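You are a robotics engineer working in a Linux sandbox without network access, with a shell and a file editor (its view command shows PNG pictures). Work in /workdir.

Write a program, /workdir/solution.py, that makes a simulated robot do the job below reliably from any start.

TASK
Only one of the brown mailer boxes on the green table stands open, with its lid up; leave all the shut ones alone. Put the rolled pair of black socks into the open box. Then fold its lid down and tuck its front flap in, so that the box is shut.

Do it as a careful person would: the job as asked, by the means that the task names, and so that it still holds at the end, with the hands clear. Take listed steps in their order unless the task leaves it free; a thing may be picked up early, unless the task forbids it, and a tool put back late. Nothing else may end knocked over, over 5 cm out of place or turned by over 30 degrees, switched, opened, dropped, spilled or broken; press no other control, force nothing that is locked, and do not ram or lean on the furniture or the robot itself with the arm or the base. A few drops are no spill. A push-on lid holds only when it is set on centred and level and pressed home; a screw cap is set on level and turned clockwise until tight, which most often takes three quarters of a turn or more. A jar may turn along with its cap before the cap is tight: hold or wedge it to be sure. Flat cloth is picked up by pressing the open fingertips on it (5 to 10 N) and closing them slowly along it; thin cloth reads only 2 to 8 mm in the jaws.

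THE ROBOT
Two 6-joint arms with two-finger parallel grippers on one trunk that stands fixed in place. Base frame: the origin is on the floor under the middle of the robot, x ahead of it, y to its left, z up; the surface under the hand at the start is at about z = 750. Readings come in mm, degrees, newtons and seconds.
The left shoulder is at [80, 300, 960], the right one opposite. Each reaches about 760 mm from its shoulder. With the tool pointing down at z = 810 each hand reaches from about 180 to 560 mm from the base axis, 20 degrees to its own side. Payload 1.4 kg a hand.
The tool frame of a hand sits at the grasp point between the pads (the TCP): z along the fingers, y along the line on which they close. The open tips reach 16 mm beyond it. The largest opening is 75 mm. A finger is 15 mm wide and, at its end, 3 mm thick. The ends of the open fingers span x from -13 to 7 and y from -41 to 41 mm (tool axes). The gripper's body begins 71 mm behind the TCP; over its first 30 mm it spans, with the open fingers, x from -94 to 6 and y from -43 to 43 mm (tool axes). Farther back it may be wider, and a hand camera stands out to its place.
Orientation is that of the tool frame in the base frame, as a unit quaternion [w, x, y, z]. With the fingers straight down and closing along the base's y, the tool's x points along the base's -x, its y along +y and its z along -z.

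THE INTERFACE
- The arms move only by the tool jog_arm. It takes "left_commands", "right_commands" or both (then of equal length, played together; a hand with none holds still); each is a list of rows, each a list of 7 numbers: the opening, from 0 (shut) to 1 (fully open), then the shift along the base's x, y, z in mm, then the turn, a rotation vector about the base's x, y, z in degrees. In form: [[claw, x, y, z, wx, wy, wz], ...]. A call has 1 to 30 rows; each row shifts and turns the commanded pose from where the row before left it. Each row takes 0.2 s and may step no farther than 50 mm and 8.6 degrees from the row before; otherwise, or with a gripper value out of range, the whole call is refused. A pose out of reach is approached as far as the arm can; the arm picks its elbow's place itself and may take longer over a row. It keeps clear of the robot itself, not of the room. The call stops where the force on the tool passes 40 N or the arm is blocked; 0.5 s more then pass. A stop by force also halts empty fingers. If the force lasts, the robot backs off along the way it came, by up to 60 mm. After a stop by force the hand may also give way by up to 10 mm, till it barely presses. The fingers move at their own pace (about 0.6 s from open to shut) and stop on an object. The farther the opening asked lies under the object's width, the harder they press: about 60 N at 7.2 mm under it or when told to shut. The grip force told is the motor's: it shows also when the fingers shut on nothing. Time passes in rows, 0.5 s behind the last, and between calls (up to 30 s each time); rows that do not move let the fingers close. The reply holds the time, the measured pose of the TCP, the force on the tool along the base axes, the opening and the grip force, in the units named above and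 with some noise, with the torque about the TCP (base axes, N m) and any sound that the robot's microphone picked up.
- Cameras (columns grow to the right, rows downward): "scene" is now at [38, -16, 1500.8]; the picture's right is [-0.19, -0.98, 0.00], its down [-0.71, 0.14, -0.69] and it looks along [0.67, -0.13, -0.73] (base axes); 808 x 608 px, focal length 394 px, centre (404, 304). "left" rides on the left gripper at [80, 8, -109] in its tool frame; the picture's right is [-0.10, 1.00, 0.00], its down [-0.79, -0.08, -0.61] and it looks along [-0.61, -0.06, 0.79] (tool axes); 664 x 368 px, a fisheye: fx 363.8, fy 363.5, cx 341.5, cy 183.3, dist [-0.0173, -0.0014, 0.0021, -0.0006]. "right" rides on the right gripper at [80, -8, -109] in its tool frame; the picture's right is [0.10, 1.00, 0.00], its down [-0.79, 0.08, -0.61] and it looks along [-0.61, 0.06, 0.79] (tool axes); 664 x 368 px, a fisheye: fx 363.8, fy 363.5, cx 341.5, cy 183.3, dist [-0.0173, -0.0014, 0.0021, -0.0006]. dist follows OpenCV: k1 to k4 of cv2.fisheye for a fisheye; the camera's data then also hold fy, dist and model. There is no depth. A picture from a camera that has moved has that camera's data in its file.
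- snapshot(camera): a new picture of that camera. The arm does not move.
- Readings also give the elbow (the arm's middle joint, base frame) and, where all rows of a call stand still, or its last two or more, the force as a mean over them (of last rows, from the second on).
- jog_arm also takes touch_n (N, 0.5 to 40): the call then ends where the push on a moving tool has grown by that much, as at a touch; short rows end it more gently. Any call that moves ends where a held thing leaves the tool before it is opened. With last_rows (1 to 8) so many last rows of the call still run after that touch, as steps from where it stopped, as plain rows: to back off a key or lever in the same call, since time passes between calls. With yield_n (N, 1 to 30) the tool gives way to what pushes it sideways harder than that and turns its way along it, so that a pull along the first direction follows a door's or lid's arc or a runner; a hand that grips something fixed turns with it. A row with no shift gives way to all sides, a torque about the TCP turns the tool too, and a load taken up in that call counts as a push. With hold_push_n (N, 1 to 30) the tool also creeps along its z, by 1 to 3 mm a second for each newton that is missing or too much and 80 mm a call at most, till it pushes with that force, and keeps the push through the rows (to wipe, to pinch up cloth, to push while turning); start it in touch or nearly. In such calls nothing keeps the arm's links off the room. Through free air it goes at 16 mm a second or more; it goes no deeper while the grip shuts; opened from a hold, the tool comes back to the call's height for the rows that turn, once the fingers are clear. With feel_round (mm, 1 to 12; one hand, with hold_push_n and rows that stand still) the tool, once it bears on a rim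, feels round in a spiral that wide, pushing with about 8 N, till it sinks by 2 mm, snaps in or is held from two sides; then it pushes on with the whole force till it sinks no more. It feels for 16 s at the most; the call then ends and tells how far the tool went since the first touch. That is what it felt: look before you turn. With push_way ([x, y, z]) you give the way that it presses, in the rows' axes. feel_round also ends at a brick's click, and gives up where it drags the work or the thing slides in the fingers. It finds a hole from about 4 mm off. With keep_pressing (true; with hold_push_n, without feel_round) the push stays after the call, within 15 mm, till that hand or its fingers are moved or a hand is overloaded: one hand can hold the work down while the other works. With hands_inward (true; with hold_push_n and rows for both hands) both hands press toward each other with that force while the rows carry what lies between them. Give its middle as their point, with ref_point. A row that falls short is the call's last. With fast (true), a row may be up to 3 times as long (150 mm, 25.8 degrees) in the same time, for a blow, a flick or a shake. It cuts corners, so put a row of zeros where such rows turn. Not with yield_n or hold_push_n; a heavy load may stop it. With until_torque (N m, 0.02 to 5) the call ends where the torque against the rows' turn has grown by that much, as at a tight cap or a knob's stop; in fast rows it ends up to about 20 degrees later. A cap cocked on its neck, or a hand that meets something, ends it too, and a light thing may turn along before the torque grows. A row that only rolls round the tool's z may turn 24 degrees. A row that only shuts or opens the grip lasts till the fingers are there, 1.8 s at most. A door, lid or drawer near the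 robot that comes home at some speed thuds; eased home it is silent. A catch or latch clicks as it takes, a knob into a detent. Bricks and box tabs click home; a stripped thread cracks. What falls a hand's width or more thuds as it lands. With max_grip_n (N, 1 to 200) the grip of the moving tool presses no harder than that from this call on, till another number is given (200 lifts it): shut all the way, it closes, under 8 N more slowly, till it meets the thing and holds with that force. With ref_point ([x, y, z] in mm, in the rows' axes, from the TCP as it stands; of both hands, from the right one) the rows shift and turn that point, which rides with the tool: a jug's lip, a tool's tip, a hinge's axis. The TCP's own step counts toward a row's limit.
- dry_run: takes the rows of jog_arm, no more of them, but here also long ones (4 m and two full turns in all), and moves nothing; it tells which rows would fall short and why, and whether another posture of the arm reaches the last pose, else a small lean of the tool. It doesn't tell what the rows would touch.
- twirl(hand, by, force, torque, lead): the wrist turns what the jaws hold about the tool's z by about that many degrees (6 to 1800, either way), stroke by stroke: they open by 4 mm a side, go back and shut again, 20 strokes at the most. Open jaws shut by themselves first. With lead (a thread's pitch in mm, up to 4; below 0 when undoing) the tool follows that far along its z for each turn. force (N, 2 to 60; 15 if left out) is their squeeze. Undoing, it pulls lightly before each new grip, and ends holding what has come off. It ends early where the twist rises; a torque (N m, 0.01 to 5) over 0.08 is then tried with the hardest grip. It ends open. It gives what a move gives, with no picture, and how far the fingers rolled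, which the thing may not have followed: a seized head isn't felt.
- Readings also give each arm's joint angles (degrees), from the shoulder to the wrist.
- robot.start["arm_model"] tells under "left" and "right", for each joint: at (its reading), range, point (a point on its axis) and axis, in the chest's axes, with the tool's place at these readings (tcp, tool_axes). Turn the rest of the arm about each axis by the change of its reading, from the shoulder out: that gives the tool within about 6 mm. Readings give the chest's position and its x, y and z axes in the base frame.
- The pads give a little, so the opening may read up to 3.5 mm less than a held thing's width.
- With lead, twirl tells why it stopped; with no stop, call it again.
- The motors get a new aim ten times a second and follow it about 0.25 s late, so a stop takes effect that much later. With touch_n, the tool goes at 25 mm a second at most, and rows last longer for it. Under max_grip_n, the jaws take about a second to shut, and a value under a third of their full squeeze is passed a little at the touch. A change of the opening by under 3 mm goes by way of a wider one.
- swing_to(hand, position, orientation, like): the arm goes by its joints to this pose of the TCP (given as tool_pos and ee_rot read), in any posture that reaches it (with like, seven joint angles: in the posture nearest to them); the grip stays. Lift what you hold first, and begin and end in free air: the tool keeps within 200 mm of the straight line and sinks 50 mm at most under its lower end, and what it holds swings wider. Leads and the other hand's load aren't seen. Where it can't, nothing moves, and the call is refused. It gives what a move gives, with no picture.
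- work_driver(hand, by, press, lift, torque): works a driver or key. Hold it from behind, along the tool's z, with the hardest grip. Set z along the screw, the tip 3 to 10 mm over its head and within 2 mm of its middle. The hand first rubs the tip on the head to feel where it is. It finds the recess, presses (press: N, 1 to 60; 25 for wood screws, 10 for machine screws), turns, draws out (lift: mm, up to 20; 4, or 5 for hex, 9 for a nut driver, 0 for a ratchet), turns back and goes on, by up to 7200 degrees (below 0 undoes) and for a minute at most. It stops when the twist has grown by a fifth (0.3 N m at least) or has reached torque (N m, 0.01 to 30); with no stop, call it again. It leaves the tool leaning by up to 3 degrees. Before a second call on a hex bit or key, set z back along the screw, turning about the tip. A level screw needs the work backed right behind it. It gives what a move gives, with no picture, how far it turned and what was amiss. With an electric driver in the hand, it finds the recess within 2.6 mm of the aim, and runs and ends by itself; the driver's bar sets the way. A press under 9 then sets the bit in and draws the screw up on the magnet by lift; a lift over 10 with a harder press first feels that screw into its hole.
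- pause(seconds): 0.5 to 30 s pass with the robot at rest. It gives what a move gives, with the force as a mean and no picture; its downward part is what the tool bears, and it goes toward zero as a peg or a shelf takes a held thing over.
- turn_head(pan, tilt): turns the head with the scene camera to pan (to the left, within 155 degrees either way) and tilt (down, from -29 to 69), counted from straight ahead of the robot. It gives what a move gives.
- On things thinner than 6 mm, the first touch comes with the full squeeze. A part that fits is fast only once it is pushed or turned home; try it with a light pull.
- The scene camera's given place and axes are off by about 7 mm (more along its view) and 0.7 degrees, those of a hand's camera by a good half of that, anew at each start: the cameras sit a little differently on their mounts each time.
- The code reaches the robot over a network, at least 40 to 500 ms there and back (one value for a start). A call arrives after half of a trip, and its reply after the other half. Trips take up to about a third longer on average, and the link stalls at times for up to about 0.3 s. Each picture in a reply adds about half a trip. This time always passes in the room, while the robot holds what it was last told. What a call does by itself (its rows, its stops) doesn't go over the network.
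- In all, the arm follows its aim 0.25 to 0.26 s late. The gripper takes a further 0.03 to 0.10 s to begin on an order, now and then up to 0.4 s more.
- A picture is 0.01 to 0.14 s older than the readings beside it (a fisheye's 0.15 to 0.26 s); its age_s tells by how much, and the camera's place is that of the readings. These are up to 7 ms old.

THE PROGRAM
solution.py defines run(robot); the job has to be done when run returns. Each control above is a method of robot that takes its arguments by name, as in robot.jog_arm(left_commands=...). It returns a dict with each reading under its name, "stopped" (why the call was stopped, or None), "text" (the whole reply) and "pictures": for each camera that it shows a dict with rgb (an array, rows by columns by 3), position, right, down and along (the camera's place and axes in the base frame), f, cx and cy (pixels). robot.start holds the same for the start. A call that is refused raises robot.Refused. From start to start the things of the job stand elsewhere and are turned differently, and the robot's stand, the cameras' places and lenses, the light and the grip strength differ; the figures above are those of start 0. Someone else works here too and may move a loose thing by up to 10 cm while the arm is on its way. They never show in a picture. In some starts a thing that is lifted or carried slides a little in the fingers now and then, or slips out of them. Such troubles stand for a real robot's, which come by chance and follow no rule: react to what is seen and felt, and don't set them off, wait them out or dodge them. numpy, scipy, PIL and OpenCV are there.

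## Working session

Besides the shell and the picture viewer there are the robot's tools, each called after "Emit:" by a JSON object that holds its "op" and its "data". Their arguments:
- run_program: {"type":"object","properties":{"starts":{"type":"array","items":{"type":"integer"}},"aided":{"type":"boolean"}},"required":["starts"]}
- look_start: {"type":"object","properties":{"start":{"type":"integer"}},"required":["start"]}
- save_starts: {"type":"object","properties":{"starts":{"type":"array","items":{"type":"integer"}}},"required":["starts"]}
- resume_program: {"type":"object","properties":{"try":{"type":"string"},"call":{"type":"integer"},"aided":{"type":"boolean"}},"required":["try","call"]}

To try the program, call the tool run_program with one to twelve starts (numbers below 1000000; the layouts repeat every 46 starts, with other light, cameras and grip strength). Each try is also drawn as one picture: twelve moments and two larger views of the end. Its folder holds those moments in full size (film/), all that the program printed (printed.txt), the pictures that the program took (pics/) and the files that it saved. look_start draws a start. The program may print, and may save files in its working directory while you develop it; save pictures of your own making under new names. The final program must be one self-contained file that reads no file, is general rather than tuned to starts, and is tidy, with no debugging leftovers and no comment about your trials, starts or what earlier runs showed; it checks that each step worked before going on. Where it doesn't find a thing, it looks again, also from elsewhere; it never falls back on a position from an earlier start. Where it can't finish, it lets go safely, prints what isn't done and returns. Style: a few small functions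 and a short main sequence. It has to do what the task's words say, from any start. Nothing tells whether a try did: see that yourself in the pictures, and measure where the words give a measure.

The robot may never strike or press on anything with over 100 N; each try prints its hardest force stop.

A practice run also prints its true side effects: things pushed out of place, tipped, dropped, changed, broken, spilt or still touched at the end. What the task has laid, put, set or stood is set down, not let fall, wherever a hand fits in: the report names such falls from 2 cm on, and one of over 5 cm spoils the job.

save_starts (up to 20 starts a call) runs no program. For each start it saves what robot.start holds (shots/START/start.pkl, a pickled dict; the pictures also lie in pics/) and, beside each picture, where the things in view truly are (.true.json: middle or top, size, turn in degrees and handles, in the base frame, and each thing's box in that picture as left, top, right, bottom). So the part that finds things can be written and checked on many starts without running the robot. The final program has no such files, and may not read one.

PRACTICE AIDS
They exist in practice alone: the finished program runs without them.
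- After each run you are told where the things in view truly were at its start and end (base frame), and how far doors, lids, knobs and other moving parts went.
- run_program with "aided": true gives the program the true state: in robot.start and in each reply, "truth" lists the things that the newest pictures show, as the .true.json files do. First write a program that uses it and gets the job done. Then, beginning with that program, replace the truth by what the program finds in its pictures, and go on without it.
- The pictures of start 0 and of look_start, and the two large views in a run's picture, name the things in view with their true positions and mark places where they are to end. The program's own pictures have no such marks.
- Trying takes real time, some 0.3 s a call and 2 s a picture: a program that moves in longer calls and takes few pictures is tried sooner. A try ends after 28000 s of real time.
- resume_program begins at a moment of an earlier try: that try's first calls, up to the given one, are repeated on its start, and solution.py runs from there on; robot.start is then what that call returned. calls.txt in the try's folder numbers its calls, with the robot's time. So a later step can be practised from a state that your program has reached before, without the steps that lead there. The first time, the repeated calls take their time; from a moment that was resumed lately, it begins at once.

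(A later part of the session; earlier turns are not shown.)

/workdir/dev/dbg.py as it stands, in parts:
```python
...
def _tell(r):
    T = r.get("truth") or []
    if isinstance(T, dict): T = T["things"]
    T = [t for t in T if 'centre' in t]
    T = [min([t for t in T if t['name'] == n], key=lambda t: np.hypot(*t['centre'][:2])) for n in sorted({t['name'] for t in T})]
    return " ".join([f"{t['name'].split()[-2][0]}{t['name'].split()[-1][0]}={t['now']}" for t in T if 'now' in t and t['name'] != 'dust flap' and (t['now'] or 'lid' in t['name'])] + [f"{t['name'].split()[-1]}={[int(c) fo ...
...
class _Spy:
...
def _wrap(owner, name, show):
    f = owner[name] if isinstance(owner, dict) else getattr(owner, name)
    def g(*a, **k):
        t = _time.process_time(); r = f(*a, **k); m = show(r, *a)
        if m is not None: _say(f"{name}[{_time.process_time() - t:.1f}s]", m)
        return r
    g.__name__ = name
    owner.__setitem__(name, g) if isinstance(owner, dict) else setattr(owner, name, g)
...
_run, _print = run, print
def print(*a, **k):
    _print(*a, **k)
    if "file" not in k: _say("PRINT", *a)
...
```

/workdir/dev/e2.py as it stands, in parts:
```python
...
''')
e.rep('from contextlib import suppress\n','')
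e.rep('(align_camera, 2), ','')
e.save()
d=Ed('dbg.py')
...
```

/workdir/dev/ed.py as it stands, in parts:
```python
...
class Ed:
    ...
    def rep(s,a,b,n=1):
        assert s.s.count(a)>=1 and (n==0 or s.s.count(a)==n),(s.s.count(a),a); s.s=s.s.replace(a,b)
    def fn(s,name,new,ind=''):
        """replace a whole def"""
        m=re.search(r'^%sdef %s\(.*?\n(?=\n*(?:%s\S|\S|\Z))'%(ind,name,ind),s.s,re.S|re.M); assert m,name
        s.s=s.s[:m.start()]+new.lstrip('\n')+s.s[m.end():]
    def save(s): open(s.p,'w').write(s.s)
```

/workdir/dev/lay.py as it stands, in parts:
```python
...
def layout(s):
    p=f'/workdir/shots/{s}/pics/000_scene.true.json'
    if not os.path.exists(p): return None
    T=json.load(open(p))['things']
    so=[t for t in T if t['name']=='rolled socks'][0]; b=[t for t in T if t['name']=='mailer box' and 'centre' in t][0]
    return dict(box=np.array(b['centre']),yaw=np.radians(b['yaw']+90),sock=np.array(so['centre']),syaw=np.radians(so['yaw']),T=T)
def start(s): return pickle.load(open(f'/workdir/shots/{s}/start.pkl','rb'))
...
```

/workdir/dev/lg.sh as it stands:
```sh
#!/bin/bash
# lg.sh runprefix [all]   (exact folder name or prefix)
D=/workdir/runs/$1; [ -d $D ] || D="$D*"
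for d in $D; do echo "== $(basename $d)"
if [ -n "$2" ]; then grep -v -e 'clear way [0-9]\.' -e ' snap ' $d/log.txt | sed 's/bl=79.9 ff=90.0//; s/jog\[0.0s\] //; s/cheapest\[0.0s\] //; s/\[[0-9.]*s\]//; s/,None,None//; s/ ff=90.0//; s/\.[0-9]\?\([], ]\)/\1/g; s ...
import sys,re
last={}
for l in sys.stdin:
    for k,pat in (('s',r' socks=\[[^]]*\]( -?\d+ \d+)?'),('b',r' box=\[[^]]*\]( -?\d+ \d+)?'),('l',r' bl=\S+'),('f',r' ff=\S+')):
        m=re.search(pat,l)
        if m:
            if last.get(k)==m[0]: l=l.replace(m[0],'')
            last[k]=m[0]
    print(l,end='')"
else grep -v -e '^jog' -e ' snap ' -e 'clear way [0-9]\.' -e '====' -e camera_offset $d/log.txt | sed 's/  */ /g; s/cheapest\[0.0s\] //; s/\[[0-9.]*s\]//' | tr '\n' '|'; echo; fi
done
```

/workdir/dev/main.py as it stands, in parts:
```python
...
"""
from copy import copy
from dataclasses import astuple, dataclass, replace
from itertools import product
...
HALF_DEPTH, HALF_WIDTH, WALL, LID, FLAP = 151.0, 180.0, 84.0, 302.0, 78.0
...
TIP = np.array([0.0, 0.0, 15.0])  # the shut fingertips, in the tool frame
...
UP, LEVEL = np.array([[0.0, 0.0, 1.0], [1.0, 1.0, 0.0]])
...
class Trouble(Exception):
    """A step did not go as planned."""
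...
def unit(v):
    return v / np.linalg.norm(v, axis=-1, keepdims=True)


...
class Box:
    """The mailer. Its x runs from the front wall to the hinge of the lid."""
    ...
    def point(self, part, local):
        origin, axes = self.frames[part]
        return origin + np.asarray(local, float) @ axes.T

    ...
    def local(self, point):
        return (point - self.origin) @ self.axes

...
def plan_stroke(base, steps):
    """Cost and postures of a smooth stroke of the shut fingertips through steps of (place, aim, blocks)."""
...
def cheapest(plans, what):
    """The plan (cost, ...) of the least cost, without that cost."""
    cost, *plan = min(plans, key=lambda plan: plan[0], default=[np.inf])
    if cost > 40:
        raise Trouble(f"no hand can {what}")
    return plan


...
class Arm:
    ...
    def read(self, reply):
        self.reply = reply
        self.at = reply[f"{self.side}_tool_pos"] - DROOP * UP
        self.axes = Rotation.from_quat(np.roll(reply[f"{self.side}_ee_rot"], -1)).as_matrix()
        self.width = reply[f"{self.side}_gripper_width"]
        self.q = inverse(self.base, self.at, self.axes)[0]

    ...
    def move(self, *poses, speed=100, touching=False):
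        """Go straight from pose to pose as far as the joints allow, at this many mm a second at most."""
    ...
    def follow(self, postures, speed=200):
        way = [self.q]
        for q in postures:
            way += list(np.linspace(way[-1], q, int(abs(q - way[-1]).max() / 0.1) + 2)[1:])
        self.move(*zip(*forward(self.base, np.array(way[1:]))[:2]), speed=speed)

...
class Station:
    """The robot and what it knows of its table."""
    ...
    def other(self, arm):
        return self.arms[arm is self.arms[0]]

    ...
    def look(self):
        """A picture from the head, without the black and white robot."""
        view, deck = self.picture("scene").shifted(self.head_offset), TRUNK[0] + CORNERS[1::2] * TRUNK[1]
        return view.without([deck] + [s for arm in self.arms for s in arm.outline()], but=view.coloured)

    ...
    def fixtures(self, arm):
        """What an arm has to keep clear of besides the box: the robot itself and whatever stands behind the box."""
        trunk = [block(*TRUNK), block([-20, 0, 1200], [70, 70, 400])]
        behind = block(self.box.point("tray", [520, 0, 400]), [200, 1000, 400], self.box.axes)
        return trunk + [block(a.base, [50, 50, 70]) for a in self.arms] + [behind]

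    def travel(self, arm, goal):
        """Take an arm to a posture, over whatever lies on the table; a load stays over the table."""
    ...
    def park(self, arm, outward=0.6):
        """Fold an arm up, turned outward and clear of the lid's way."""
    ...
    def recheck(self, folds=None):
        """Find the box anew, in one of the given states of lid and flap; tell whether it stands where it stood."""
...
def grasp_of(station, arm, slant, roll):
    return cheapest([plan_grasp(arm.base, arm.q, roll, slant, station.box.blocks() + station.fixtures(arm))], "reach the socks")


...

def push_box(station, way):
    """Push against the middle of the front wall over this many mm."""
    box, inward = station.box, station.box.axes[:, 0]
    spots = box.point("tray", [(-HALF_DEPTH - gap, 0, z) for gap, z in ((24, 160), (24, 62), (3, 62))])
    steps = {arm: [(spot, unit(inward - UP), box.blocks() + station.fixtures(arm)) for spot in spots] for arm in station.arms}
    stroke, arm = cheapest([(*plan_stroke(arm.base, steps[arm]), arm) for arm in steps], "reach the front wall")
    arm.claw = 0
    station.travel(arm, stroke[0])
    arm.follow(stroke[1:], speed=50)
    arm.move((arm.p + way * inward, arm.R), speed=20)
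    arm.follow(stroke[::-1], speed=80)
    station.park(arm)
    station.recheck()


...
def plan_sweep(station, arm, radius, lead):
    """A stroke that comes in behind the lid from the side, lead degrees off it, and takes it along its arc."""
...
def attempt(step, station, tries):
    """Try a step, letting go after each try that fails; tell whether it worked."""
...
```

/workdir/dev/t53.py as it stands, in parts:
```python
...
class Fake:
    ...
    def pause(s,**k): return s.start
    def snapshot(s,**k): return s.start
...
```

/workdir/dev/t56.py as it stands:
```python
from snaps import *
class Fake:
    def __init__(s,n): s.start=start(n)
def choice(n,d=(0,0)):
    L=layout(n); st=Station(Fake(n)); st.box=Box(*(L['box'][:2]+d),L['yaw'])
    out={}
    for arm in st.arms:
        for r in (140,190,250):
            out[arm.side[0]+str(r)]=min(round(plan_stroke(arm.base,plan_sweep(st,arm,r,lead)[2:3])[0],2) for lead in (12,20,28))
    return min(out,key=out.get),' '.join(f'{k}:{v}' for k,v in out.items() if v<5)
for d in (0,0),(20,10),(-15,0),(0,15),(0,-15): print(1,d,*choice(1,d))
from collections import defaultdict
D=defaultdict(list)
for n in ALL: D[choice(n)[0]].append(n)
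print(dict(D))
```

```bash
cd /workdir/dev; cat > sweep.py <<'E'


# ======== sweep test add-on (resume from a pause call)
def run(robot):
    r = _Spy(robot); r.start = dict(robot.start)
    r.start["pictures"] = {c: robot.snapshot(camera=c)["pictures"][c] for c in ("scene", "left", "right")}
    st = Station(r); st.box = Box(*BOX); st.recheck()
    shift = np.array([*SHIFT, 0.]); st.box = replace(st.box, x=st.box.x + shift[0], y=st.box.y + shift[1]); st.head_offset = shift @ st.look().axes
    sweeps = [(arm, plan_sweep(st, arm, RADIUS, lead), lead) for arm in st.arms for lead in (12, 20, 28)]
    arm, steps, lead = cheapest([(plan_stroke(arm.base, steps[2:3])[0], arm, steps, lead) for arm, steps, lead in sweeps], "reach behind the lid")
    stroke, = cheapest([plan_stroke(arm.base, steps)], "sweep the lid down")
    arm.claw = 0; st.travel(arm, stroke[0]); _print(arm.side, lead)
    for q in stroke[1:]:
        arm.follow([q], speed=70)
        s = robot.snapshot(camera="scene")
        _print(st.box.local(arm.at + arm.axes @ TIP).round(), _tell(s).split("socks")[0])
E
(cat main.py dbg.py sweep.py; echo "BOX,SHIFT,RADIUS=(468,-100,-0.785),(-20,0),140") > ../solution.py
python - <<'E'
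import glob,re
o=[]
for f in sorted(glob.glob('/workdir/runs/0[23]*/log.txt')):
    t=open(f).read()
    if 'sweep the lid down' not in t or 'fold_lid[' not in t: continue
    a,b=t.split('sweep the lid down')[0],t.split('fold_lid[')[0]
    p,q=[list(map(float,re.findall(r'box=\[(-?\d+), (-?\d+), \d+\],(-?\d+)',x)[-1])) for x in (a,b)]
    o.append(round(((p[0]-q[0])**2+(p[1]-q[1])**2)**.5))
print(sorted(o))
E
```

```text
[0, 0, 0, 0, 0, 0, 0, 0, 0, 0, 0, 0, 0, 0, 0, 0, 0, 0, 0, 0, 0, 0, 0, 0, 0, 0, 0, 0, 0, 0, 0, 0, 0, 0, 0, 0, 0, 0, 1, 1, 1, 1, 1, 1, 1, 1, 1, 1, 1, 1, 1, 1, 1, 2, 2, 2, 2, 3, 4, 6]
```

Emit:
{"op": "resume_program", "data": {"try": "040_start5107", "call": 84, "aided": true}}

```text
start 5107: the program ran to its end; ended at 202 s after 20 calls; force stops 0; side effects: mailer was pushed out of place; mailer lid is still touched; picture: runs/041_start5107/film.png
truly, at the start (base frame, mm): rolled socks middle [677.0, 91.0, 780.0], turned 166.0 degrees; mailer box top [468.0, -100.0, 753.0], turned -135.0 degrees; mailer box lid middle [556.0, -189.0, 979.0], turned to 79.9 degrees (shut 0.0, open 112.0); front flap middle [530.0, -162.0, 1166.0], turned to 90.0 degrees (shut 0.0, open 90.0); dust flap middle [415.0, -284.0, 971.0], turned to 0.0 degrees (shut 0.0, open 60.0); bagged grey top middle [310.0, -580.0, 783.0], turned -136.0 degrees; bagged black top middle [334.0, -594.0, 764.0], turned -137.0 degrees; bagged light blue top middle [288.0, -601.0, 798.0], turned -133.0 degrees; bagged rainbow top middle [300.0, -669.0, 815.0], turned -138.0 degrees; mailer box middle [469.0, -101.0, 792.0], turned -135.0 degrees; bagged orange sweatshirt middle [499.0, -753.0, 775.0], turned -138.0 degrees; bagged yellow top middle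 [475.0, -795.0, 797.0], turned -147.0 degrees; dust flap middle [652.0, -47.0, 971.0], turned to 0.0 degrees (shut 0.0, open 60.0)
truly, at the end (base frame, mm): rolled socks middle [415.0, -70.0, 780.0]; mailer box top [430.0, -43.0, 753.0], turned -149.0 degrees; mailer box lid middle [484.0, -134.0, 974.0], turned to 72.3 degrees (shut 0.0, open 112.0); front flap middle [452.0, -80.0, 1155.0], turned to 89.6 degrees (shut 0.0, open 90.0); dust flap middle [324.0, -193.0, 962.0], turned to 0.9 degrees (shut 0.0, open 60.0); mailer box middle [431.0, -44.0, 792.0], turned -149.0 degrees; dust flap middle [612.0, -21.0, 962.0], turned to 1.3 degrees (shut 0.0, open 60.0); bagged grey top middle [310.0, -580.0, 783.0], turned -136.0 degrees; bagged black top middle [334.0, -594.0, 764.0], turned -137.0 degrees; bagged light blue top middle [288.0, -601.0, 798.0], turned -133.0 degrees
truly, parts that move: mailer box lid turns from 0 (shut) to 112 (open) degrees: 79.9 at the start, 72.3 to 79.9 on the way, 72.3 at the end; front flap turns from 0 (shut) to 90 (open) degrees: 90 at the start, 89.6 to 90 on the way, 89.6 at the end; dust flap turns from 0 (shut) to 60 (open) degrees: 0 at the start, 0 to 0.1 on the way, 0.1 at the end; dust flap turns from 0 (shut) to 60 (open) degrees: 0 at the start, 0 to 0.2 on the way, 0.2 at the end; dust flap turns from 0 (shut) to 60 (open) degrees: 0 at the start, 0 to 0.7 on the way, 0.7 at the end; dust flap turns from 0 (shut) to 60 (open) degrees: 0 at the start, 0 to 0 on the way, 0 at the end; dust flap turns from 0 (shut) to 60 (open) degrees: 0.1 at the start, 0.1 to 0.1 on the way, 0.1 at the end; dust flap turns from 0 (shut) to 60 (open) degrees: 0.3 at the start, 0.3 to 0.5 on the way, 0.5 at the end
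right 12
[ 151. -171.  222.] ff=89.9 bl=78.4 box=[463, -111, 792],-134.0,0 
[ 151. -125.  221.] ff=89.9 bl=78.4 box=[463, -111, 792],-134.0,0 
[ 123. -125.  220.] ff=89.7 bl=72.3 box=[459, -107, 792],-135.0,0 
[  95. -125.  213.] ff=89.7 bl=72.3 box=[445, -89, 792],-139.0,0 
[  66. -122.  194.] ff=89.6 bl=72.3 box=[437, -64, 792],-145.0,0 
[  42. -122.  179.] ff=89.6 bl=72.3 box=[431, -44, 792],-149.0,0
```

```bash
cd /workdir/dev; (cat main.py dbg.py sweep.py; echo "BOX,SHIFT,RADIUS=(468,-100,-0.785),(-20,0),260") > ../solution.py; cat >> t56.py <<'E'
print()
for n in ALL:
    L=layout(n); st=Station(Fake(n)); st.box=Box(*L['box'][:2],L['yaw'])
    print(n,*[min(round(plan_stroke(arm.base,plan_sweep(st,arm,r,lead)[2:3])[0],1) for lead in (12,20,28) for arm in st.arms) for r in (140,190,230,270)],end=' | ')
E
sed -i '/^for d in (0,0)/d; /^for n in ALL: D/d' t56.py; python t56.py
```

```text
{}

0 0.3 0.3 0.3 0.3 | 1 0.3 0.2 0.3 0.3 | 2 0.2 0.2 0.2 0.2 | 3 0.2 0.2 0.2 0.2 | 4 0.2 0.2 0.2 0.2 | 5 0.2 0.2 0.2 0.3 | 6 2.4 2.3 2.5 2.4 | 7 0.3 0.3 0.3 0.3 | 8 0.3 0.3 0.3 0.4 | 9 0.2 0.2 0.3 0.3 | 10 0.4 0.4 0.4 0.4 | 11 0.3 0.3 0.3 0.4 | 12 0.3 0.3 0.3 0.3 | 13 0.2 0.2 0.2 0.2 | 14 0.2 0.2 0.2 0.2 | 15 0.4 0.4 0.4 0.4 | 16 0.3 0.3 0.3 0.3 | 17 0.2 0.2 0.2 0.3 | 18 0.2 0.3 0.3 0.3 | 19 0.2 0.2 0.2 0.2 | 20 0.2 0.2 0.2 0.3 | 21 0.2 0.2 0.2 0.2 | 22 0.2 0.3 0.3 0.3 | 23 0.2 0.2 0.2 0.2 | 24 0.2 0.2 0.2 0.2 | 25 0.2 0.3 0.3 0.3 | 26 0.2 0.2 0.3 0.3 | 27 0.2 0.2 0.2 0.3 | 28 0.2 0.2 0.2 0.3 | 29 0.2 0.2 0.2 0.2 | 30 0.3 0.3 0.3 0.3 | 31 0.2 0.2 0.2 0.2 | 32 0.3 0.3 0.3 0.3 | 33 0.2 0.2 0.2 0.3 | 34 0.2 0.2 0.2 0.3 | 35 0.2 0.2 0.2 0.2 | 36 0.3 0.3 0.3 0.3 | 37 0.2 0.2 0.2 0.2 | 38 0.2 0.2 0.2 0.2 | 39 0.2 0.2 0.2 0.2 | 40 0.3 0.3 0.3 0.3 | 42 0.2 0.3 0.3 0.3 | 43 0.2 0.2 0.2 0.3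 | 44 0.3 0.3 0.3 0.3 | 45 5.7 5.1 6.6 5.7 | 
```

Emit:
{"op": "resume_program", "data": {"try": "040_start5107", "call": 84, "aided": true}}

```text
start 5107: the program ran to its end; ended at 201 s after 20 calls; force stops 0; side effects: mailer was pushed out of place; mailer is still touched; mailer lid is still touched; picture: runs/042_start5107/film.png
truly, at the start (base frame, mm): rolled socks middle [677.0, 91.0, 780.0], turned 166.0 degrees; mailer box top [468.0, -100.0, 753.0], turned -135.0 degrees; mailer box lid middle [556.0, -189.0, 979.0], turned to 79.9 degrees (shut 0.0, open 112.0); front flap middle [530.0, -162.0, 1166.0], turned to 90.0 degrees (shut 0.0, open 90.0); dust flap middle [415.0, -284.0, 971.0], turned to 0.0 degrees (shut 0.0, open 60.0); bagged grey top middle [310.0, -580.0, 783.0], turned -136.0 degrees; bagged black top middle [334.0, -594.0, 764.0], turned -137.0 degrees; bagged light blue top middle [288.0, -601.0, 798.0], turned -133.0 degrees; bagged rainbow top middle [300.0, -669.0, 815.0], turned -138.0 degrees; mailer box middle [469.0, -101.0, 792.0], turned -135.0 degrees; bagged orange sweatshirt middle [499.0, -753.0, 775.0], turned -138.0 degrees; bagged yellow top middle [475.0, -795.0, 797.0], turned -147.0 degrees; dust flap middle [652.0, -47.0, 971.0], turned to 0.0 degrees (shut 0.0, open 60.0)
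truly, at the end (base frame, mm): rolled socks middle [365.0, -40.0, 780.0]; mailer box top [383.0, -17.0, 753.0], turned -158.0 degrees; mailer box lid middle [422.0, -114.0, 975.0], turned to 72.3 degrees (shut 0.0, open 112.0); front flap middle [398.0, -55.0, 1154.0], turned to 88.4 degrees (shut 0.0, open 90.0); dust flap middle [254.0, -148.0, 962.0], turned to 1.0 degrees (shut 0.0, open 60.0); dust flap middle [566.0, -23.0, 963.0], turned to 1.3 degrees (shut 0.0, open 60.0); mailer box middle [383.0, -18.0, 792.0], turned -158.0 degrees
truly, parts that move: mailer box lid turns from 0 (shut) to 112 (open) degrees: 79.9 at the start, 72.3 to 79.9 on the way, 72.3 at the end; front flap turns from 0 (shut) to 90 (open) degrees: 90 at the start, 88.4 to 90 on the way, 88.4 at the end; dust flap turns from 0 (shut) to 60 (open) degrees: 0 at the start, 0 to 0 on the way, 0 at the end; dust flap turns from 0 (shut) to 60 (open) degrees: 0 at the start, 0 to 0 on the way, 0 at the end; dust flap turns from 0 (shut) to 60 (open) degrees: 0.7 at the start, 0.7 to 0.7 on the way, 0.7 at the end; dust flap turns from 0 (shut) to 60 (open) degrees: 0.7 at the start, 0.7 to 0.7 on the way, 0.7 at the end; dust flap turns from 0 (shut) to 60 (open) degrees: 1.2 at the start, 1.2 to 1.2 on the way, 1.2 at the end; dust flap turns from 0 (shut) to 60 (open) degrees: 0.7 at the start, 0.7 to 0.7 on the way, 0.7 at the end
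right 12
[ 153. -170.  340.] ff=89.9 bl=78.4 box=[463, -111, 792],-134.0,0 
[ 153. -126.  340.] ff=89.9 bl=78.4 box=[463, -111, 792],-134.0,0 
[ 101. -124.  335.] ff=89.9 bl=72.9 box=[463, -111, 792],-135.0,0 
[  47. -122.  318.] ff=89.9 bl=72.3 box=[430, -86, 792],-142.0,0 
[  -5. -120.  292.] ff=89.9 bl=72.3 box=[398, -54, 792],-151.0,0 
[ -50. -118.  261.] ff=88.4 bl=72.3 box=[383, -18, 792],-158.0,0
```

```bash
cd /workdir/dev; cat main.py dbg.py > ../solution.py; python - <<'E'
import cv2,glob,numpy as np
fs=['/workdir/runs/040_start5107/pics/013_scene.png','/workdir/runs/040_start5107/pics/106_scene.png',sorted(glob.glob('/workdir/runs/041_start5107/pics/*scene.png'))[-3]]
cv2.imwrite('/workdir/pics/a.png',np.hstack([cv2.resize(cv2.imread(f)[60:430,320:620],None,fx=1.6,fy=1.6,interpolation=cv2.INTER_CUBIC) for f in fs]))
E
```

```text
(no output)
```

View /workdir/pics/a.png

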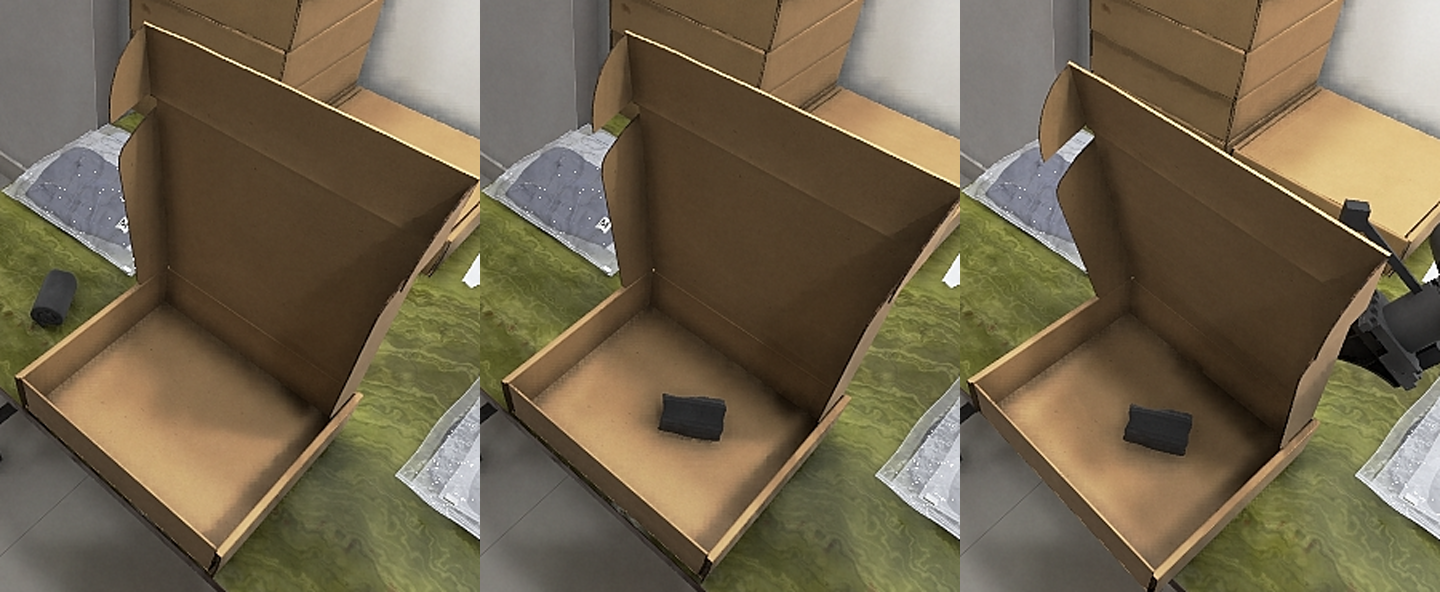

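Emit:
{"op": "run_program", "data": {"starts": [5107], "aided": true}}

```text
start 5107: the program ran to its end; ended at 241 s after 111 calls; force stops 0; side effects: none; picture: runs/043_start5107/film.png
truly, at the start (base frame, mm): rolled socks middle [677.0, 91.0, 780.0], turned 166.0 degrees; mailer box top [468.0, -100.0, 753.0], turned -135.0 degrees; mailer box lid middle [556.0, -189.0, 979.0], turned to 79.9 degrees (shut 0.0, open 112.0); front flap middle [530.0, -162.0, 1166.0], turned to 90.0 degrees (shut 0.0, open 90.0); dust flap middle [415.0, -284.0, 971.0], turned to 0.0 degrees (shut 0.0, open 60.0); bagged grey top middle [310.0, -580.0, 783.0], turned -136.0 degrees; bagged black top middle [334.0, -594.0, 764.0], turned -137.0 degrees; bagged light blue top middle [288.0, -601.0, 798.0], turned -133.0 degrees; bagged rainbow top middle [300.0, -669.0, 815.0], turned -138.0 degrees; mailer box middle [469.0, -101.0, 792.0], turned -135.0 degrees; bagged orange sweatshirt middle [499.0, -753.0, 775.0], turned -138.0 degrees; bagged yellow top middle [475.0, -795.0, 797.0], turned -147.0 degrees; dust flap middle [652.0, -47.0, 971.0], turned to 0.0 degrees (shut 0.0, open 60.0)
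truly, at the end (base frame, mm): rolled socks middle [518.0, -120.0, 780.0]; mailer box lid middle [469.0, -101.0, 832.0], turned to -0.0 degrees (shut 0.0, open 112.0); front flap middle [364.0, 4.0, 793.0], turned to 0.1 degrees (shut 0.0, open 90.0); bagged light blue top middle [288.0, -601.0, 798.0], turned -133.0 degrees; bagged grey top middle [310.0, -580.0, 783.0], turned -136.0 degrees; dust flap middle [352.0, -221.0, 798.0], turned to 1.0 degrees (shut 0.0, open 60.0); bagged black top middle [334.0, -594.0, 764.0], turned -137.0 degrees; bagged rainbow top middle [300.0, -669.0, 815.0], turned -138.0 degrees; mailer box middle [469.0, -100.0, 792.0], turned -135.0 degrees
truly, parts that move: mailer box lid turns from 0 (shut) to 112 (open) degrees: 79.9 at the start, -0 to 79.9 on the way, -0 at the end; front flap turns from 0 (shut) to 90 (open) degrees: 90 at the start, -0 to 90 on the way, 0.1 at the end; dust flap turns from 0 (shut) to 60 (open) degrees: 0 at the start, 0 to 0.1 on the way, 0.1 at the end; dust flap turns from 0 (shut) to 60 (open) degrees: 0 at the start, 0 to 0.3 on the way, 0.3 at the end; dust flap turns from 0 (shut) to 60 (open) degrees: 0 at the start, 0 to 1 on the way, 1 at the end; dust flap turns from 0 (shut) to 60 (open) degrees: 0.2 at the start, 0.2 to 0.3 on the way, 0.3 at the end; dust flap turns from 0 (shut) to 60 (open) degrees: 0.4 at the start, 0.4 to 0.4 on the way, 0.4 at the end; dust flap turns from 0 (shut) to 60 (open) degrees: 0.4 at the start, 0.4 to 0.6 on the way, 0.6 at the end
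The socks are in the box and the box is shut.
```

```bash
cd /workdir/dev; ./lg.sh 043_start5107 all | grep -n -e ======== -e PRINT -e 'sweep the lid' | tr '\n' ' '; grep -B4 -A1 '^set_down' ../runs/043_start5107/log.txt | cut -c1-70;  sed -n 40,82p ../runs/040_start5107/calls.txt | sed 's/ s / /; s/jog_arm/j/; s/snapshot/S/; s/pause/p/' | tr '\n' ';'; cat > wing.py <<'E'


def _wings(robot):
    s = robot.snapshot(camera="scene"); T = s["truth"]; T = T["things"] if isinstance(T, dict) else T
    return f"t={s.get('time')} " + " ".join(f"{t['name'][-8:]}{[int(c) for c in t['centre']]}={t.get('now')}" for t in T if t['name'] in ('dust flap', 'mailer box lid'))
E
(cat main.py dbg.py wing.py; cat <<'E'
def run(robot):
    for k in range(7):
        _print(_wings(robot)); robot.pause(seconds=20)
E
) > ../solution.py
```

```text
8:find_box ======== 45:close_in ======== 105:pick_up ======== 117:set_down ======== 122:stow_socks ======== 123:make_room ======== 125:sweep the lid down 1.9 131:fold_lid ======== 150:tuck_flap ======== 151:PRINT The socks are in the box and the box is shut. jog[0.0s] #77 l t=145.6 n=4 at=[ 490.5 -140.   788.1] err=[ 1.  -1.3  
jog[0.0s] #78 l t=147.4 n=6 at=[ 474.5 -124.3  841.6] err=[ 2.3  1.9 -
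jog[0.0s] #79 l t=152.9 n=8 at=[ 473.1 -122.6  840.3] err=[ 0.9  3.6 -
jog[0.0s] #80 l t=154.3 n=4 at=[ 473.1 -122.6  840.3] err=[ 0.9  3.6 -
set_down[0.0s] ========
jog[0.0s] #81 l t=155.7 n=4 at=[ 475.6 -123.9  911.4] err=[ 3.4  2.3 -
40 90.3 j;41 91.4 j;42 92.6 p;43 92.7 S;44 94.7 j;45 100.1 j;46 101.5 j;47 103.4 j;48 108.8 j;49 110.2 j;50 112.1 j;51 113.0 j;52 114.1 p;53 114.2 S;54 116.9 j;55 117.9 j;56 119.1 p;57 119.2 S;58 121.6 j;59 122.4 j;60 123.6 p;61 123.7 S;62 125.8 j;63 135.0 j;64 136.4 j;65 138.9 j;66 143.2 j;67 144.3 p;68 144.4 S;69 149.8 j;70 150.9 p;71 151.1 S;72 154.8 j;73 156.2 j;74 157.0 j;75 159.3 j;76 160.7 j;77 162.8 j;78 168.2 j;79 169.6 j;80 171.1 j;81 176.9 j;82 178.0 p;
```

Emit:
{"op": "resume_program", "data": {"try": "040_start5107", "call": 64, "aided": true}}

```text
start 5107: the program ran to its end; ended at 282 s after 14 calls; force stops 0; side effects: socks is still touched; picture: runs/044_start5107/film.png
truly, at the start (base frame, mm): rolled socks middle [677.0, 91.0, 780.0], turned 166.0 degrees; mailer box top [468.0, -100.0, 753.0], turned -135.0 degrees; mailer box lid middle [556.0, -189.0, 979.0], turned to 79.9 degrees (shut 0.0, open 112.0); front flap middle [530.0, -162.0, 1166.0], turned to 90.0 degrees (shut 0.0, open 90.0); dust flap middle [415.0, -284.0, 971.0], turned to 0.0 degrees (shut 0.0, open 60.0); bagged grey top middle [310.0, -580.0, 783.0], turned -136.0 degrees; bagged black top middle [334.0, -594.0, 764.0], turned -137.0 degrees; bagged light blue top middle [288.0, -601.0, 798.0], turned -133.0 degrees; bagged rainbow top middle [300.0, -669.0, 815.0], turned -138.0 degrees; mailer box middle [469.0, -101.0, 792.0], turned -135.0 degrees; bagged orange sweatshirt middle [499.0, -753.0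, 775.0], turned -138.0 degrees; bagged yellow top middle [475.0, -795.0, 797.0], turned -147.0 degrees; dust flap middle [652.0, -47.0, 971.0], turned to 0.0 degrees (shut 0.0, open 60.0)
truly, at the end (base frame, mm): rolled socks middle [679.0, 20.0, 773.0]; mailer box top [462.0, -110.0, 753.0], turned -134.0 degrees; mailer box lid middle [549.0, -195.0, 979.0], turned to 78.6 degrees (shut 0.0, open 112.0); front flap middle [519.0, -166.0, 1164.0], turned to 89.9 degrees (shut 0.0, open 90.0); dust flap middle [643.0, -53.0, 970.0], turned to 0.9 degrees (shut 0.0, open 60.0); dust flap middle [408.0, -292.0, 970.0], turned to 0.4 degrees (shut 0.0, open 60.0); mailer box middle [463.0, -111.0, 792.0], turned -134.0 degrees; bagged light blue top middle [288.0, -601.0, 798.0], turned -133.0 degrees; bagged grey top middle [310.0, -580.0, 783.0], turned -136.0 degrees; bagged navy top middle [950.0, 7.0, 782.0], turned -133.0 degrees; bagged black top middle [334.0, -594.0, 764.0], turned -137.0 degrees; bagged rainbow top middle [300.0, -669.0, 815.0], turned -138.0 degrees; bagged checked shirt middle [999.0, -22.0, 763.0], turned -134.0 degrees
truly, parts that move: mailer box lid turns from 0 (shut) to 112 (open) degrees: 79.9 at the start, 78.6 to 79.9 on the way, 78.6 at the end; front flap turns from 0 (shut) to 90 (open) degrees: 90 at the start, 89.9 to 90 on the way, 89.9 at the end; dust flap turns from 0 (shut) to 60 (open) degrees: 0 at the start, 0 to 0.1 on the way, 0.1 at the end; dust flap turns from 0 (shut) to 60 (open) degrees: 0 at the start, 0 to 0.2 on the way, 0.2 at the end; dust flap turns from 0 (shut) to 60 (open) degrees: 0 at the start, 0 to 0.1 on the way, 0.1 at the end; dust flap turns from 0 (shut) to 60 (open) degrees: 0 at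 the start, 0 to 0 on the way, 0 at the end; dust flap turns from 0 (shut) to 60 (open) degrees: 0.1 at the start, 0.1 to 0.1 on the way, 0.1 at the end; dust flap turns from 0 (shut) to 60 (open) degrees: 0.3 at the start, 0.3 to 0.5 on the way, 0.5 at the end
t=None  box lid[549, -195, 979]=78.6 ust flap[643, -53, 970]=0.9 ust flap[408, -292, 970]=0.4
t=None  box lid[549, -195, 979]=78.6 ust flap[643, -53, 970]=0.9 ust flap[408, -292, 970]=0.4
t=None  box lid[549, -195, 979]=78.6 ust flap[643, -53, 970]=0.9 ust flap[408, -292, 970]=0.4
t=None  box lid[549, -195, 979]=78.6 ust flap[643, -53, 970]=0.9 ust flap[408, -292, 970]=0.4
t=None  box lid[549, -195, 979]=78.6 ust flap[643, -53, 970]=0.9 ust flap[408, -292, 970]=0.4
t=None  box lid[549, -195, 979]=78.6 ust flap[643, -53, 970]=0.9 ust flap[408, -292, 970]=0.4
t=None  box lid[549, -195, 979]=78.6 ust flap[643, -53, 970]=0.9 ust flap[408, -292, 970]=0.4
```

```bash
cd /workdir/dev; cp main.py ../solution.py
./lg.sh 043_start5107 all | sed -n '9,105p' | grep -v -e camera_offset -e fit_roll | sed 's/ err=.*F=\[[^]]*\]//; s/ n=[0-9]*//; s/ o=\[[^]]*\]//; s/reach the socks/rs/; s/ w=75//; s/ l t=/ /' | tr '\n' '|'
```

```text
find_roll [710 112 773] 165 local [15 298 23]|take the socks to the box 1.6|choose_grasp left -48|rs 1.6|#12 26 at=[688 125 943]|#13 28 at=[627 142 832] socks=[730 69 780] 166 0|#16 31 at=[628 143 912] socks=[738 66 780] 166 0|#17 37 at=[236 420 979]|find_roll [774 88 773] 165 local [78 327 23]|take the socks to the box 19.4|choose_grasp left -48|rs 19.4|#20 48 at=[706 121 948]|#21 50 at=[643 137 842]|#24 54 at=[645 138 910]|#25 57 at=[237 417 975]|find_roll [774 88 773] 166 local [77 327 23]|align [-35 -17 17]|take the socks to the box 10.1|choose_grasp left -48|rs 10.1|#28 69 at=[701 95 966]|#29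 71 at=[640 115 863]|align [-7 1 4]|close_in ========|rs 8.7|#32 75 at=[687 101 853]|#33 76 at=[688 96 840]|rs 10.3|#36 79 at=[718 71 806] socks=[730 34 777]|#37 80 at=[717 66 809] socks=[730 35 777]|rs 13.6|#40 84 at=[687 48 785]|#41 85 at=[679 49 786]|#44 88 at=[679 49 784] w=74|#45 94 at=[677 48 780] w=1 socks=[730 36 777]|#46 96 at=[677 48 780] w=1 socks=[730 37 777]|#47 97 at=[647 81 772] w=1 socks=[701 60 775]|#48 100 at=[645 77 784] socks=[699 44 777]|#49 101 at=[646 77 784]|rs 1.8|#50 103 at=[629 105 817]|#51 104 at=[624 106 816]|rs 2.0|#54 107 at=[657 82 836]|#55 108 at=[658 79 824]|rs 8.5|#58 112 at=[657 68 821]|#59 113 at=[657 69 819]|rs 5.6|#62 116 at=[694 49 811]|#63 117 at=[682 51 785]|#66 120 at=[684 50 788] w=74|#67 125 at=[684 43 782] w=26 socks=[698 44 774]|#68 127 at=[684 43 782] w=26|#69 129 at=[684 47 918] w=26 socks=[699 44 907]|pick_up ========|
```

```bash
cd /workdir/dev; cat ed.py; cat > e22.py <<'EOF'
from ed import *
e=Ed()
e.rep('from copy import copy\n','from contextlib import suppress\nfrom copy import copy\n')
e.fn('push_box','''def poke(station, part, spots, way):
    """Bring shut fingertips up to a part of the box by way of these spots, push on by so many mm and draw back."""
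    spots, blocks = station.box.point(part, spots), station.box.blocks()
    inward = unit(spots[-1] - spots[-2])
    steps = {arm: [(spot, unit(inward - UP), blocks + station.fixtures(arm)) for spot in spots] for arm in station.arms}
    stroke, arm = cheapest([(*plan_stroke(arm.base, steps[arm]), arm) for arm in steps], f"reach the {part}")
    arm.claw = 0
    station.travel(arm, stroke[0])
    arm.follow(stroke[1:], speed=50)
    arm.move((arm.p + way * inward, arm.R), (arm.p - 15 * inward, arm.R), speed=20)
    arm.follow(stroke[-2::-1], speed=80)
    station.park(arm)
    station.recheck()
''')
e.rep('push_box(station, way)','poke(station, "tray", [(-HALF_DEPTH - gap, 0, z) for gap, z in ((24, 160), (24, 62), (3, 62))], way)')
e.fn('fold_lid','''def get_behind_lid(station):
    """Bring a hand to the start of a sweep; gives the arm and the stroke."""
    for _ in range(3):
        sweeps = [(arm, plan_sweep(station, arm, *shape)) for arm in station.arms for shape in product((140, 190, 250), (12, 20, 28))]
        arm, steps = cheapest([(plan_stroke(arm.base, steps[2:3])[0], arm, steps) for arm, steps in sweeps], "reach behind the lid")
        stroke, = cheapest([plan_stroke(arm.base, steps)], "sweep the lid down")
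        station.park(station.other(arm))
        arm.claw = 0
        station.travel(arm, stroke[0])
        if station.recheck():
            break
    return arm, stroke


def ease_dust_flaps(station):
    """Bend in the dust flaps that are within reach: one that has sprung outward catches on the wall."""
    for side in (-1, 1):
        with suppress(Trouble):
            poke(station, "lid", [(-220, side * (167 + gap), -45) for gap in (70, 24, 3)], 18)


def fold_lid(station):
    """Take the lid forward by stages until it sinks shut by its weight; stop if the box slides instead."""
    arm, stroke = get_behind_lid(station)
    for stage in np.split(stroke[1:], [4, 5]):
        arm.follow(stage, speed=70)
        station.robot.pause(seconds=1.5)
        in_place = station.recheck([(0, 80), (0, 105), (15, 90), (30, 90), (55, 90), (75, 90)])
        if station.box.lid < 10:
            return
        if not in_place:
            arm.follow(stroke[3::-1])
            station.park(arm)
            ease_dust_flaps(station)
            break
    raise Trouble("the lid has not come down")
''')
e.save()
EOF
python e22.py
cat > jam.py <<'E'


def run(robot):
    r = _Spy(robot); r.start = dict(robot.start)
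    r.start["pictures"] = {c: robot.snapshot(camera=c)["pictures"][c] for c in ("scene", "left", "right")}
    st = Station(r); st.box = Box(468, -100, -0.785); st.recheck()
    shift = np.array([-30, -12, 0.]); st.box = replace(st.box, x=st.box.x + shift[0], y=st.box.y + shift[1]); st.head_offset = shift @ st.look().axes
    _wrap(_G, "poke", lambda *a: _print("poke", _wings(robot)))
    _print(attempt(fold_lid, st, 2), _wings(robot))
E
cat main.py dbg.py wing.py jam.py > ../solution.py
```

```text
import re
class Ed:
    def __init__(s,p='/workdir/dev/main.py'): s.p=p; s.s=open(p).read()
    def rep(s,a,b,n=1):
        assert s.s.count(a)>=1 and (n==0 or s.s.count(a)==n),(s.s.count(a),a); s.s=s.s.replace(a,b)
    def fn(s,name,new,ind=''):
        """replace a whole def"""
        m=re.search(r'^%sdef %s\(.*?\n(?=\n*(?:%s\S|\S|\Z))'%(ind,name,ind),s.s,re.S|re.M); assert m,name
        s.s=s.s[:m.start()]+new.lstrip('\n')+s.s[m.end():]
    def save(s): open(s.p,'w').write(s.s)
```

Emit:
{"op": "resume_program", "data": {"try": "040_start5107", "call": 84, "aided": true}}

```text
start 5107: the program ran to its end; ended at 275 s after 42 calls; force stops 0; side effects: none; picture: runs/045_start5107/film.png
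truly, at the start (base frame, mm): rolled socks middle [677.0, 91.0, 780.0], turned 166.0 degrees; mailer box top [468.0, -100.0, 753.0], turned -135.0 degrees; mailer box lid middle [556.0, -189.0, 979.0], turned to 79.9 degrees (shut 0.0, open 112.0); front flap middle [530.0, -162.0, 1166.0], turned to 90.0 degrees (shut 0.0, open 90.0); dust flap middle [415.0, -284.0, 971.0], turned to 0.0 degrees (shut 0.0, open 60.0); bagged grey top middle [310.0, -580.0, 783.0], turned -136.0 degrees; bagged black top middle [334.0, -594.0, 764.0], turned -137.0 degrees; bagged light blue top middle [288.0, -601.0, 798.0], turned -133.0 degrees; bagged rainbow top middle [300.0, -669.0, 815.0], turned -138.0 degrees; mailer box middle [469.0, -101.0, 792.0], turned -135.0 degrees; bagged orange sweatshirt middle [499.0, -753.0, 775.0], turned -138.0 degrees; bagged yellow top middle [475.0, -795.0, 797.0], turned -147.0 degrees; dust flap middle [652.0, -47.0, 971.0], turned to 0.0 degrees (shut 0.0, open 60.0)
truly, at the end (base frame, mm): rolled socks middle [441.0, -110.0, 780.0]; mailer box lid middle [453.0, -84.0, 832.0], turned to -0.0 degrees (shut 0.0, open 112.0); front flap middle [333.0, 62.0, 821.0], turned to 79.8 degrees (shut 0.0, open 90.0); dust flap middle [327.0, -190.0, 799.0], turned to -4.6 degrees (shut 0.0, open 60.0); mailer box middle [453.0, -84.0, 792.0], turned -141.0 degrees; dust flap middle [582.0, 18.0, 799.0], turned to -5.2 degrees (shut 0.0, open 60.0); bagged grey top middle [310.0, -580.0, 783.0], turned -136.0 degrees; bagged light blue top middle [288.0, -601.0, 798.0], turned -133.0 degrees; bagged black top middle [334.0, -594.0, 764.0], turned -137.0 degrees
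truly, parts that move: mailer box lid turns from 0 (shut) to 112 (open) degrees: 79.9 at the start, -0 to 79.9 on the way, -0 at the end; front flap turns from 0 (shut) to 90 (open) degrees: 90 at the start, 79.8 to 90.4 on the way, 79.8 at the end; dust flap turns from 0 (shut) to 60 (open) degrees: 0 at the start, 0 to 0 on the way, 0 at the end; dust flap turns from 0 (shut) to 60 (open) degrees: 0 at the start, 0 to 0 on the way, 0 at the end; dust flap turns from 0 (shut) to 60 (open) degrees: 0.7 at the start, -5.3 to 1 on the way, -4.8 at the end; dust flap turns from 0 (shut) to 60 (open) degrees: 0.7 at the start, 0.7 to 0.7 on the way, 0.7 at the end; dust flap turns from 0 (shut) to 60 (open) degrees: 1.2 at the start, 1.2 to 1.2 on the way, 1.2 at the end; dust flap turns from 0 (shut) to 60 (open) degrees: 0.8 at the start, -5.3 to 1 on the way, -4.8 at the end
poke t=None  box lid[520, -164, 974]=72.3 ust flap[373, -244, 962]=-5.3
poke t=None  box lid[519, -165, 974]=72.3 ust flap[373, -245, 962]=-4.8
fold_lid: the lid has not come down
True t=None  box lid[453, -84, 832]=-0.0 ust flap[327, -190, 799]=-4.6 ust flap[582, 18, 799]=-5.2
```

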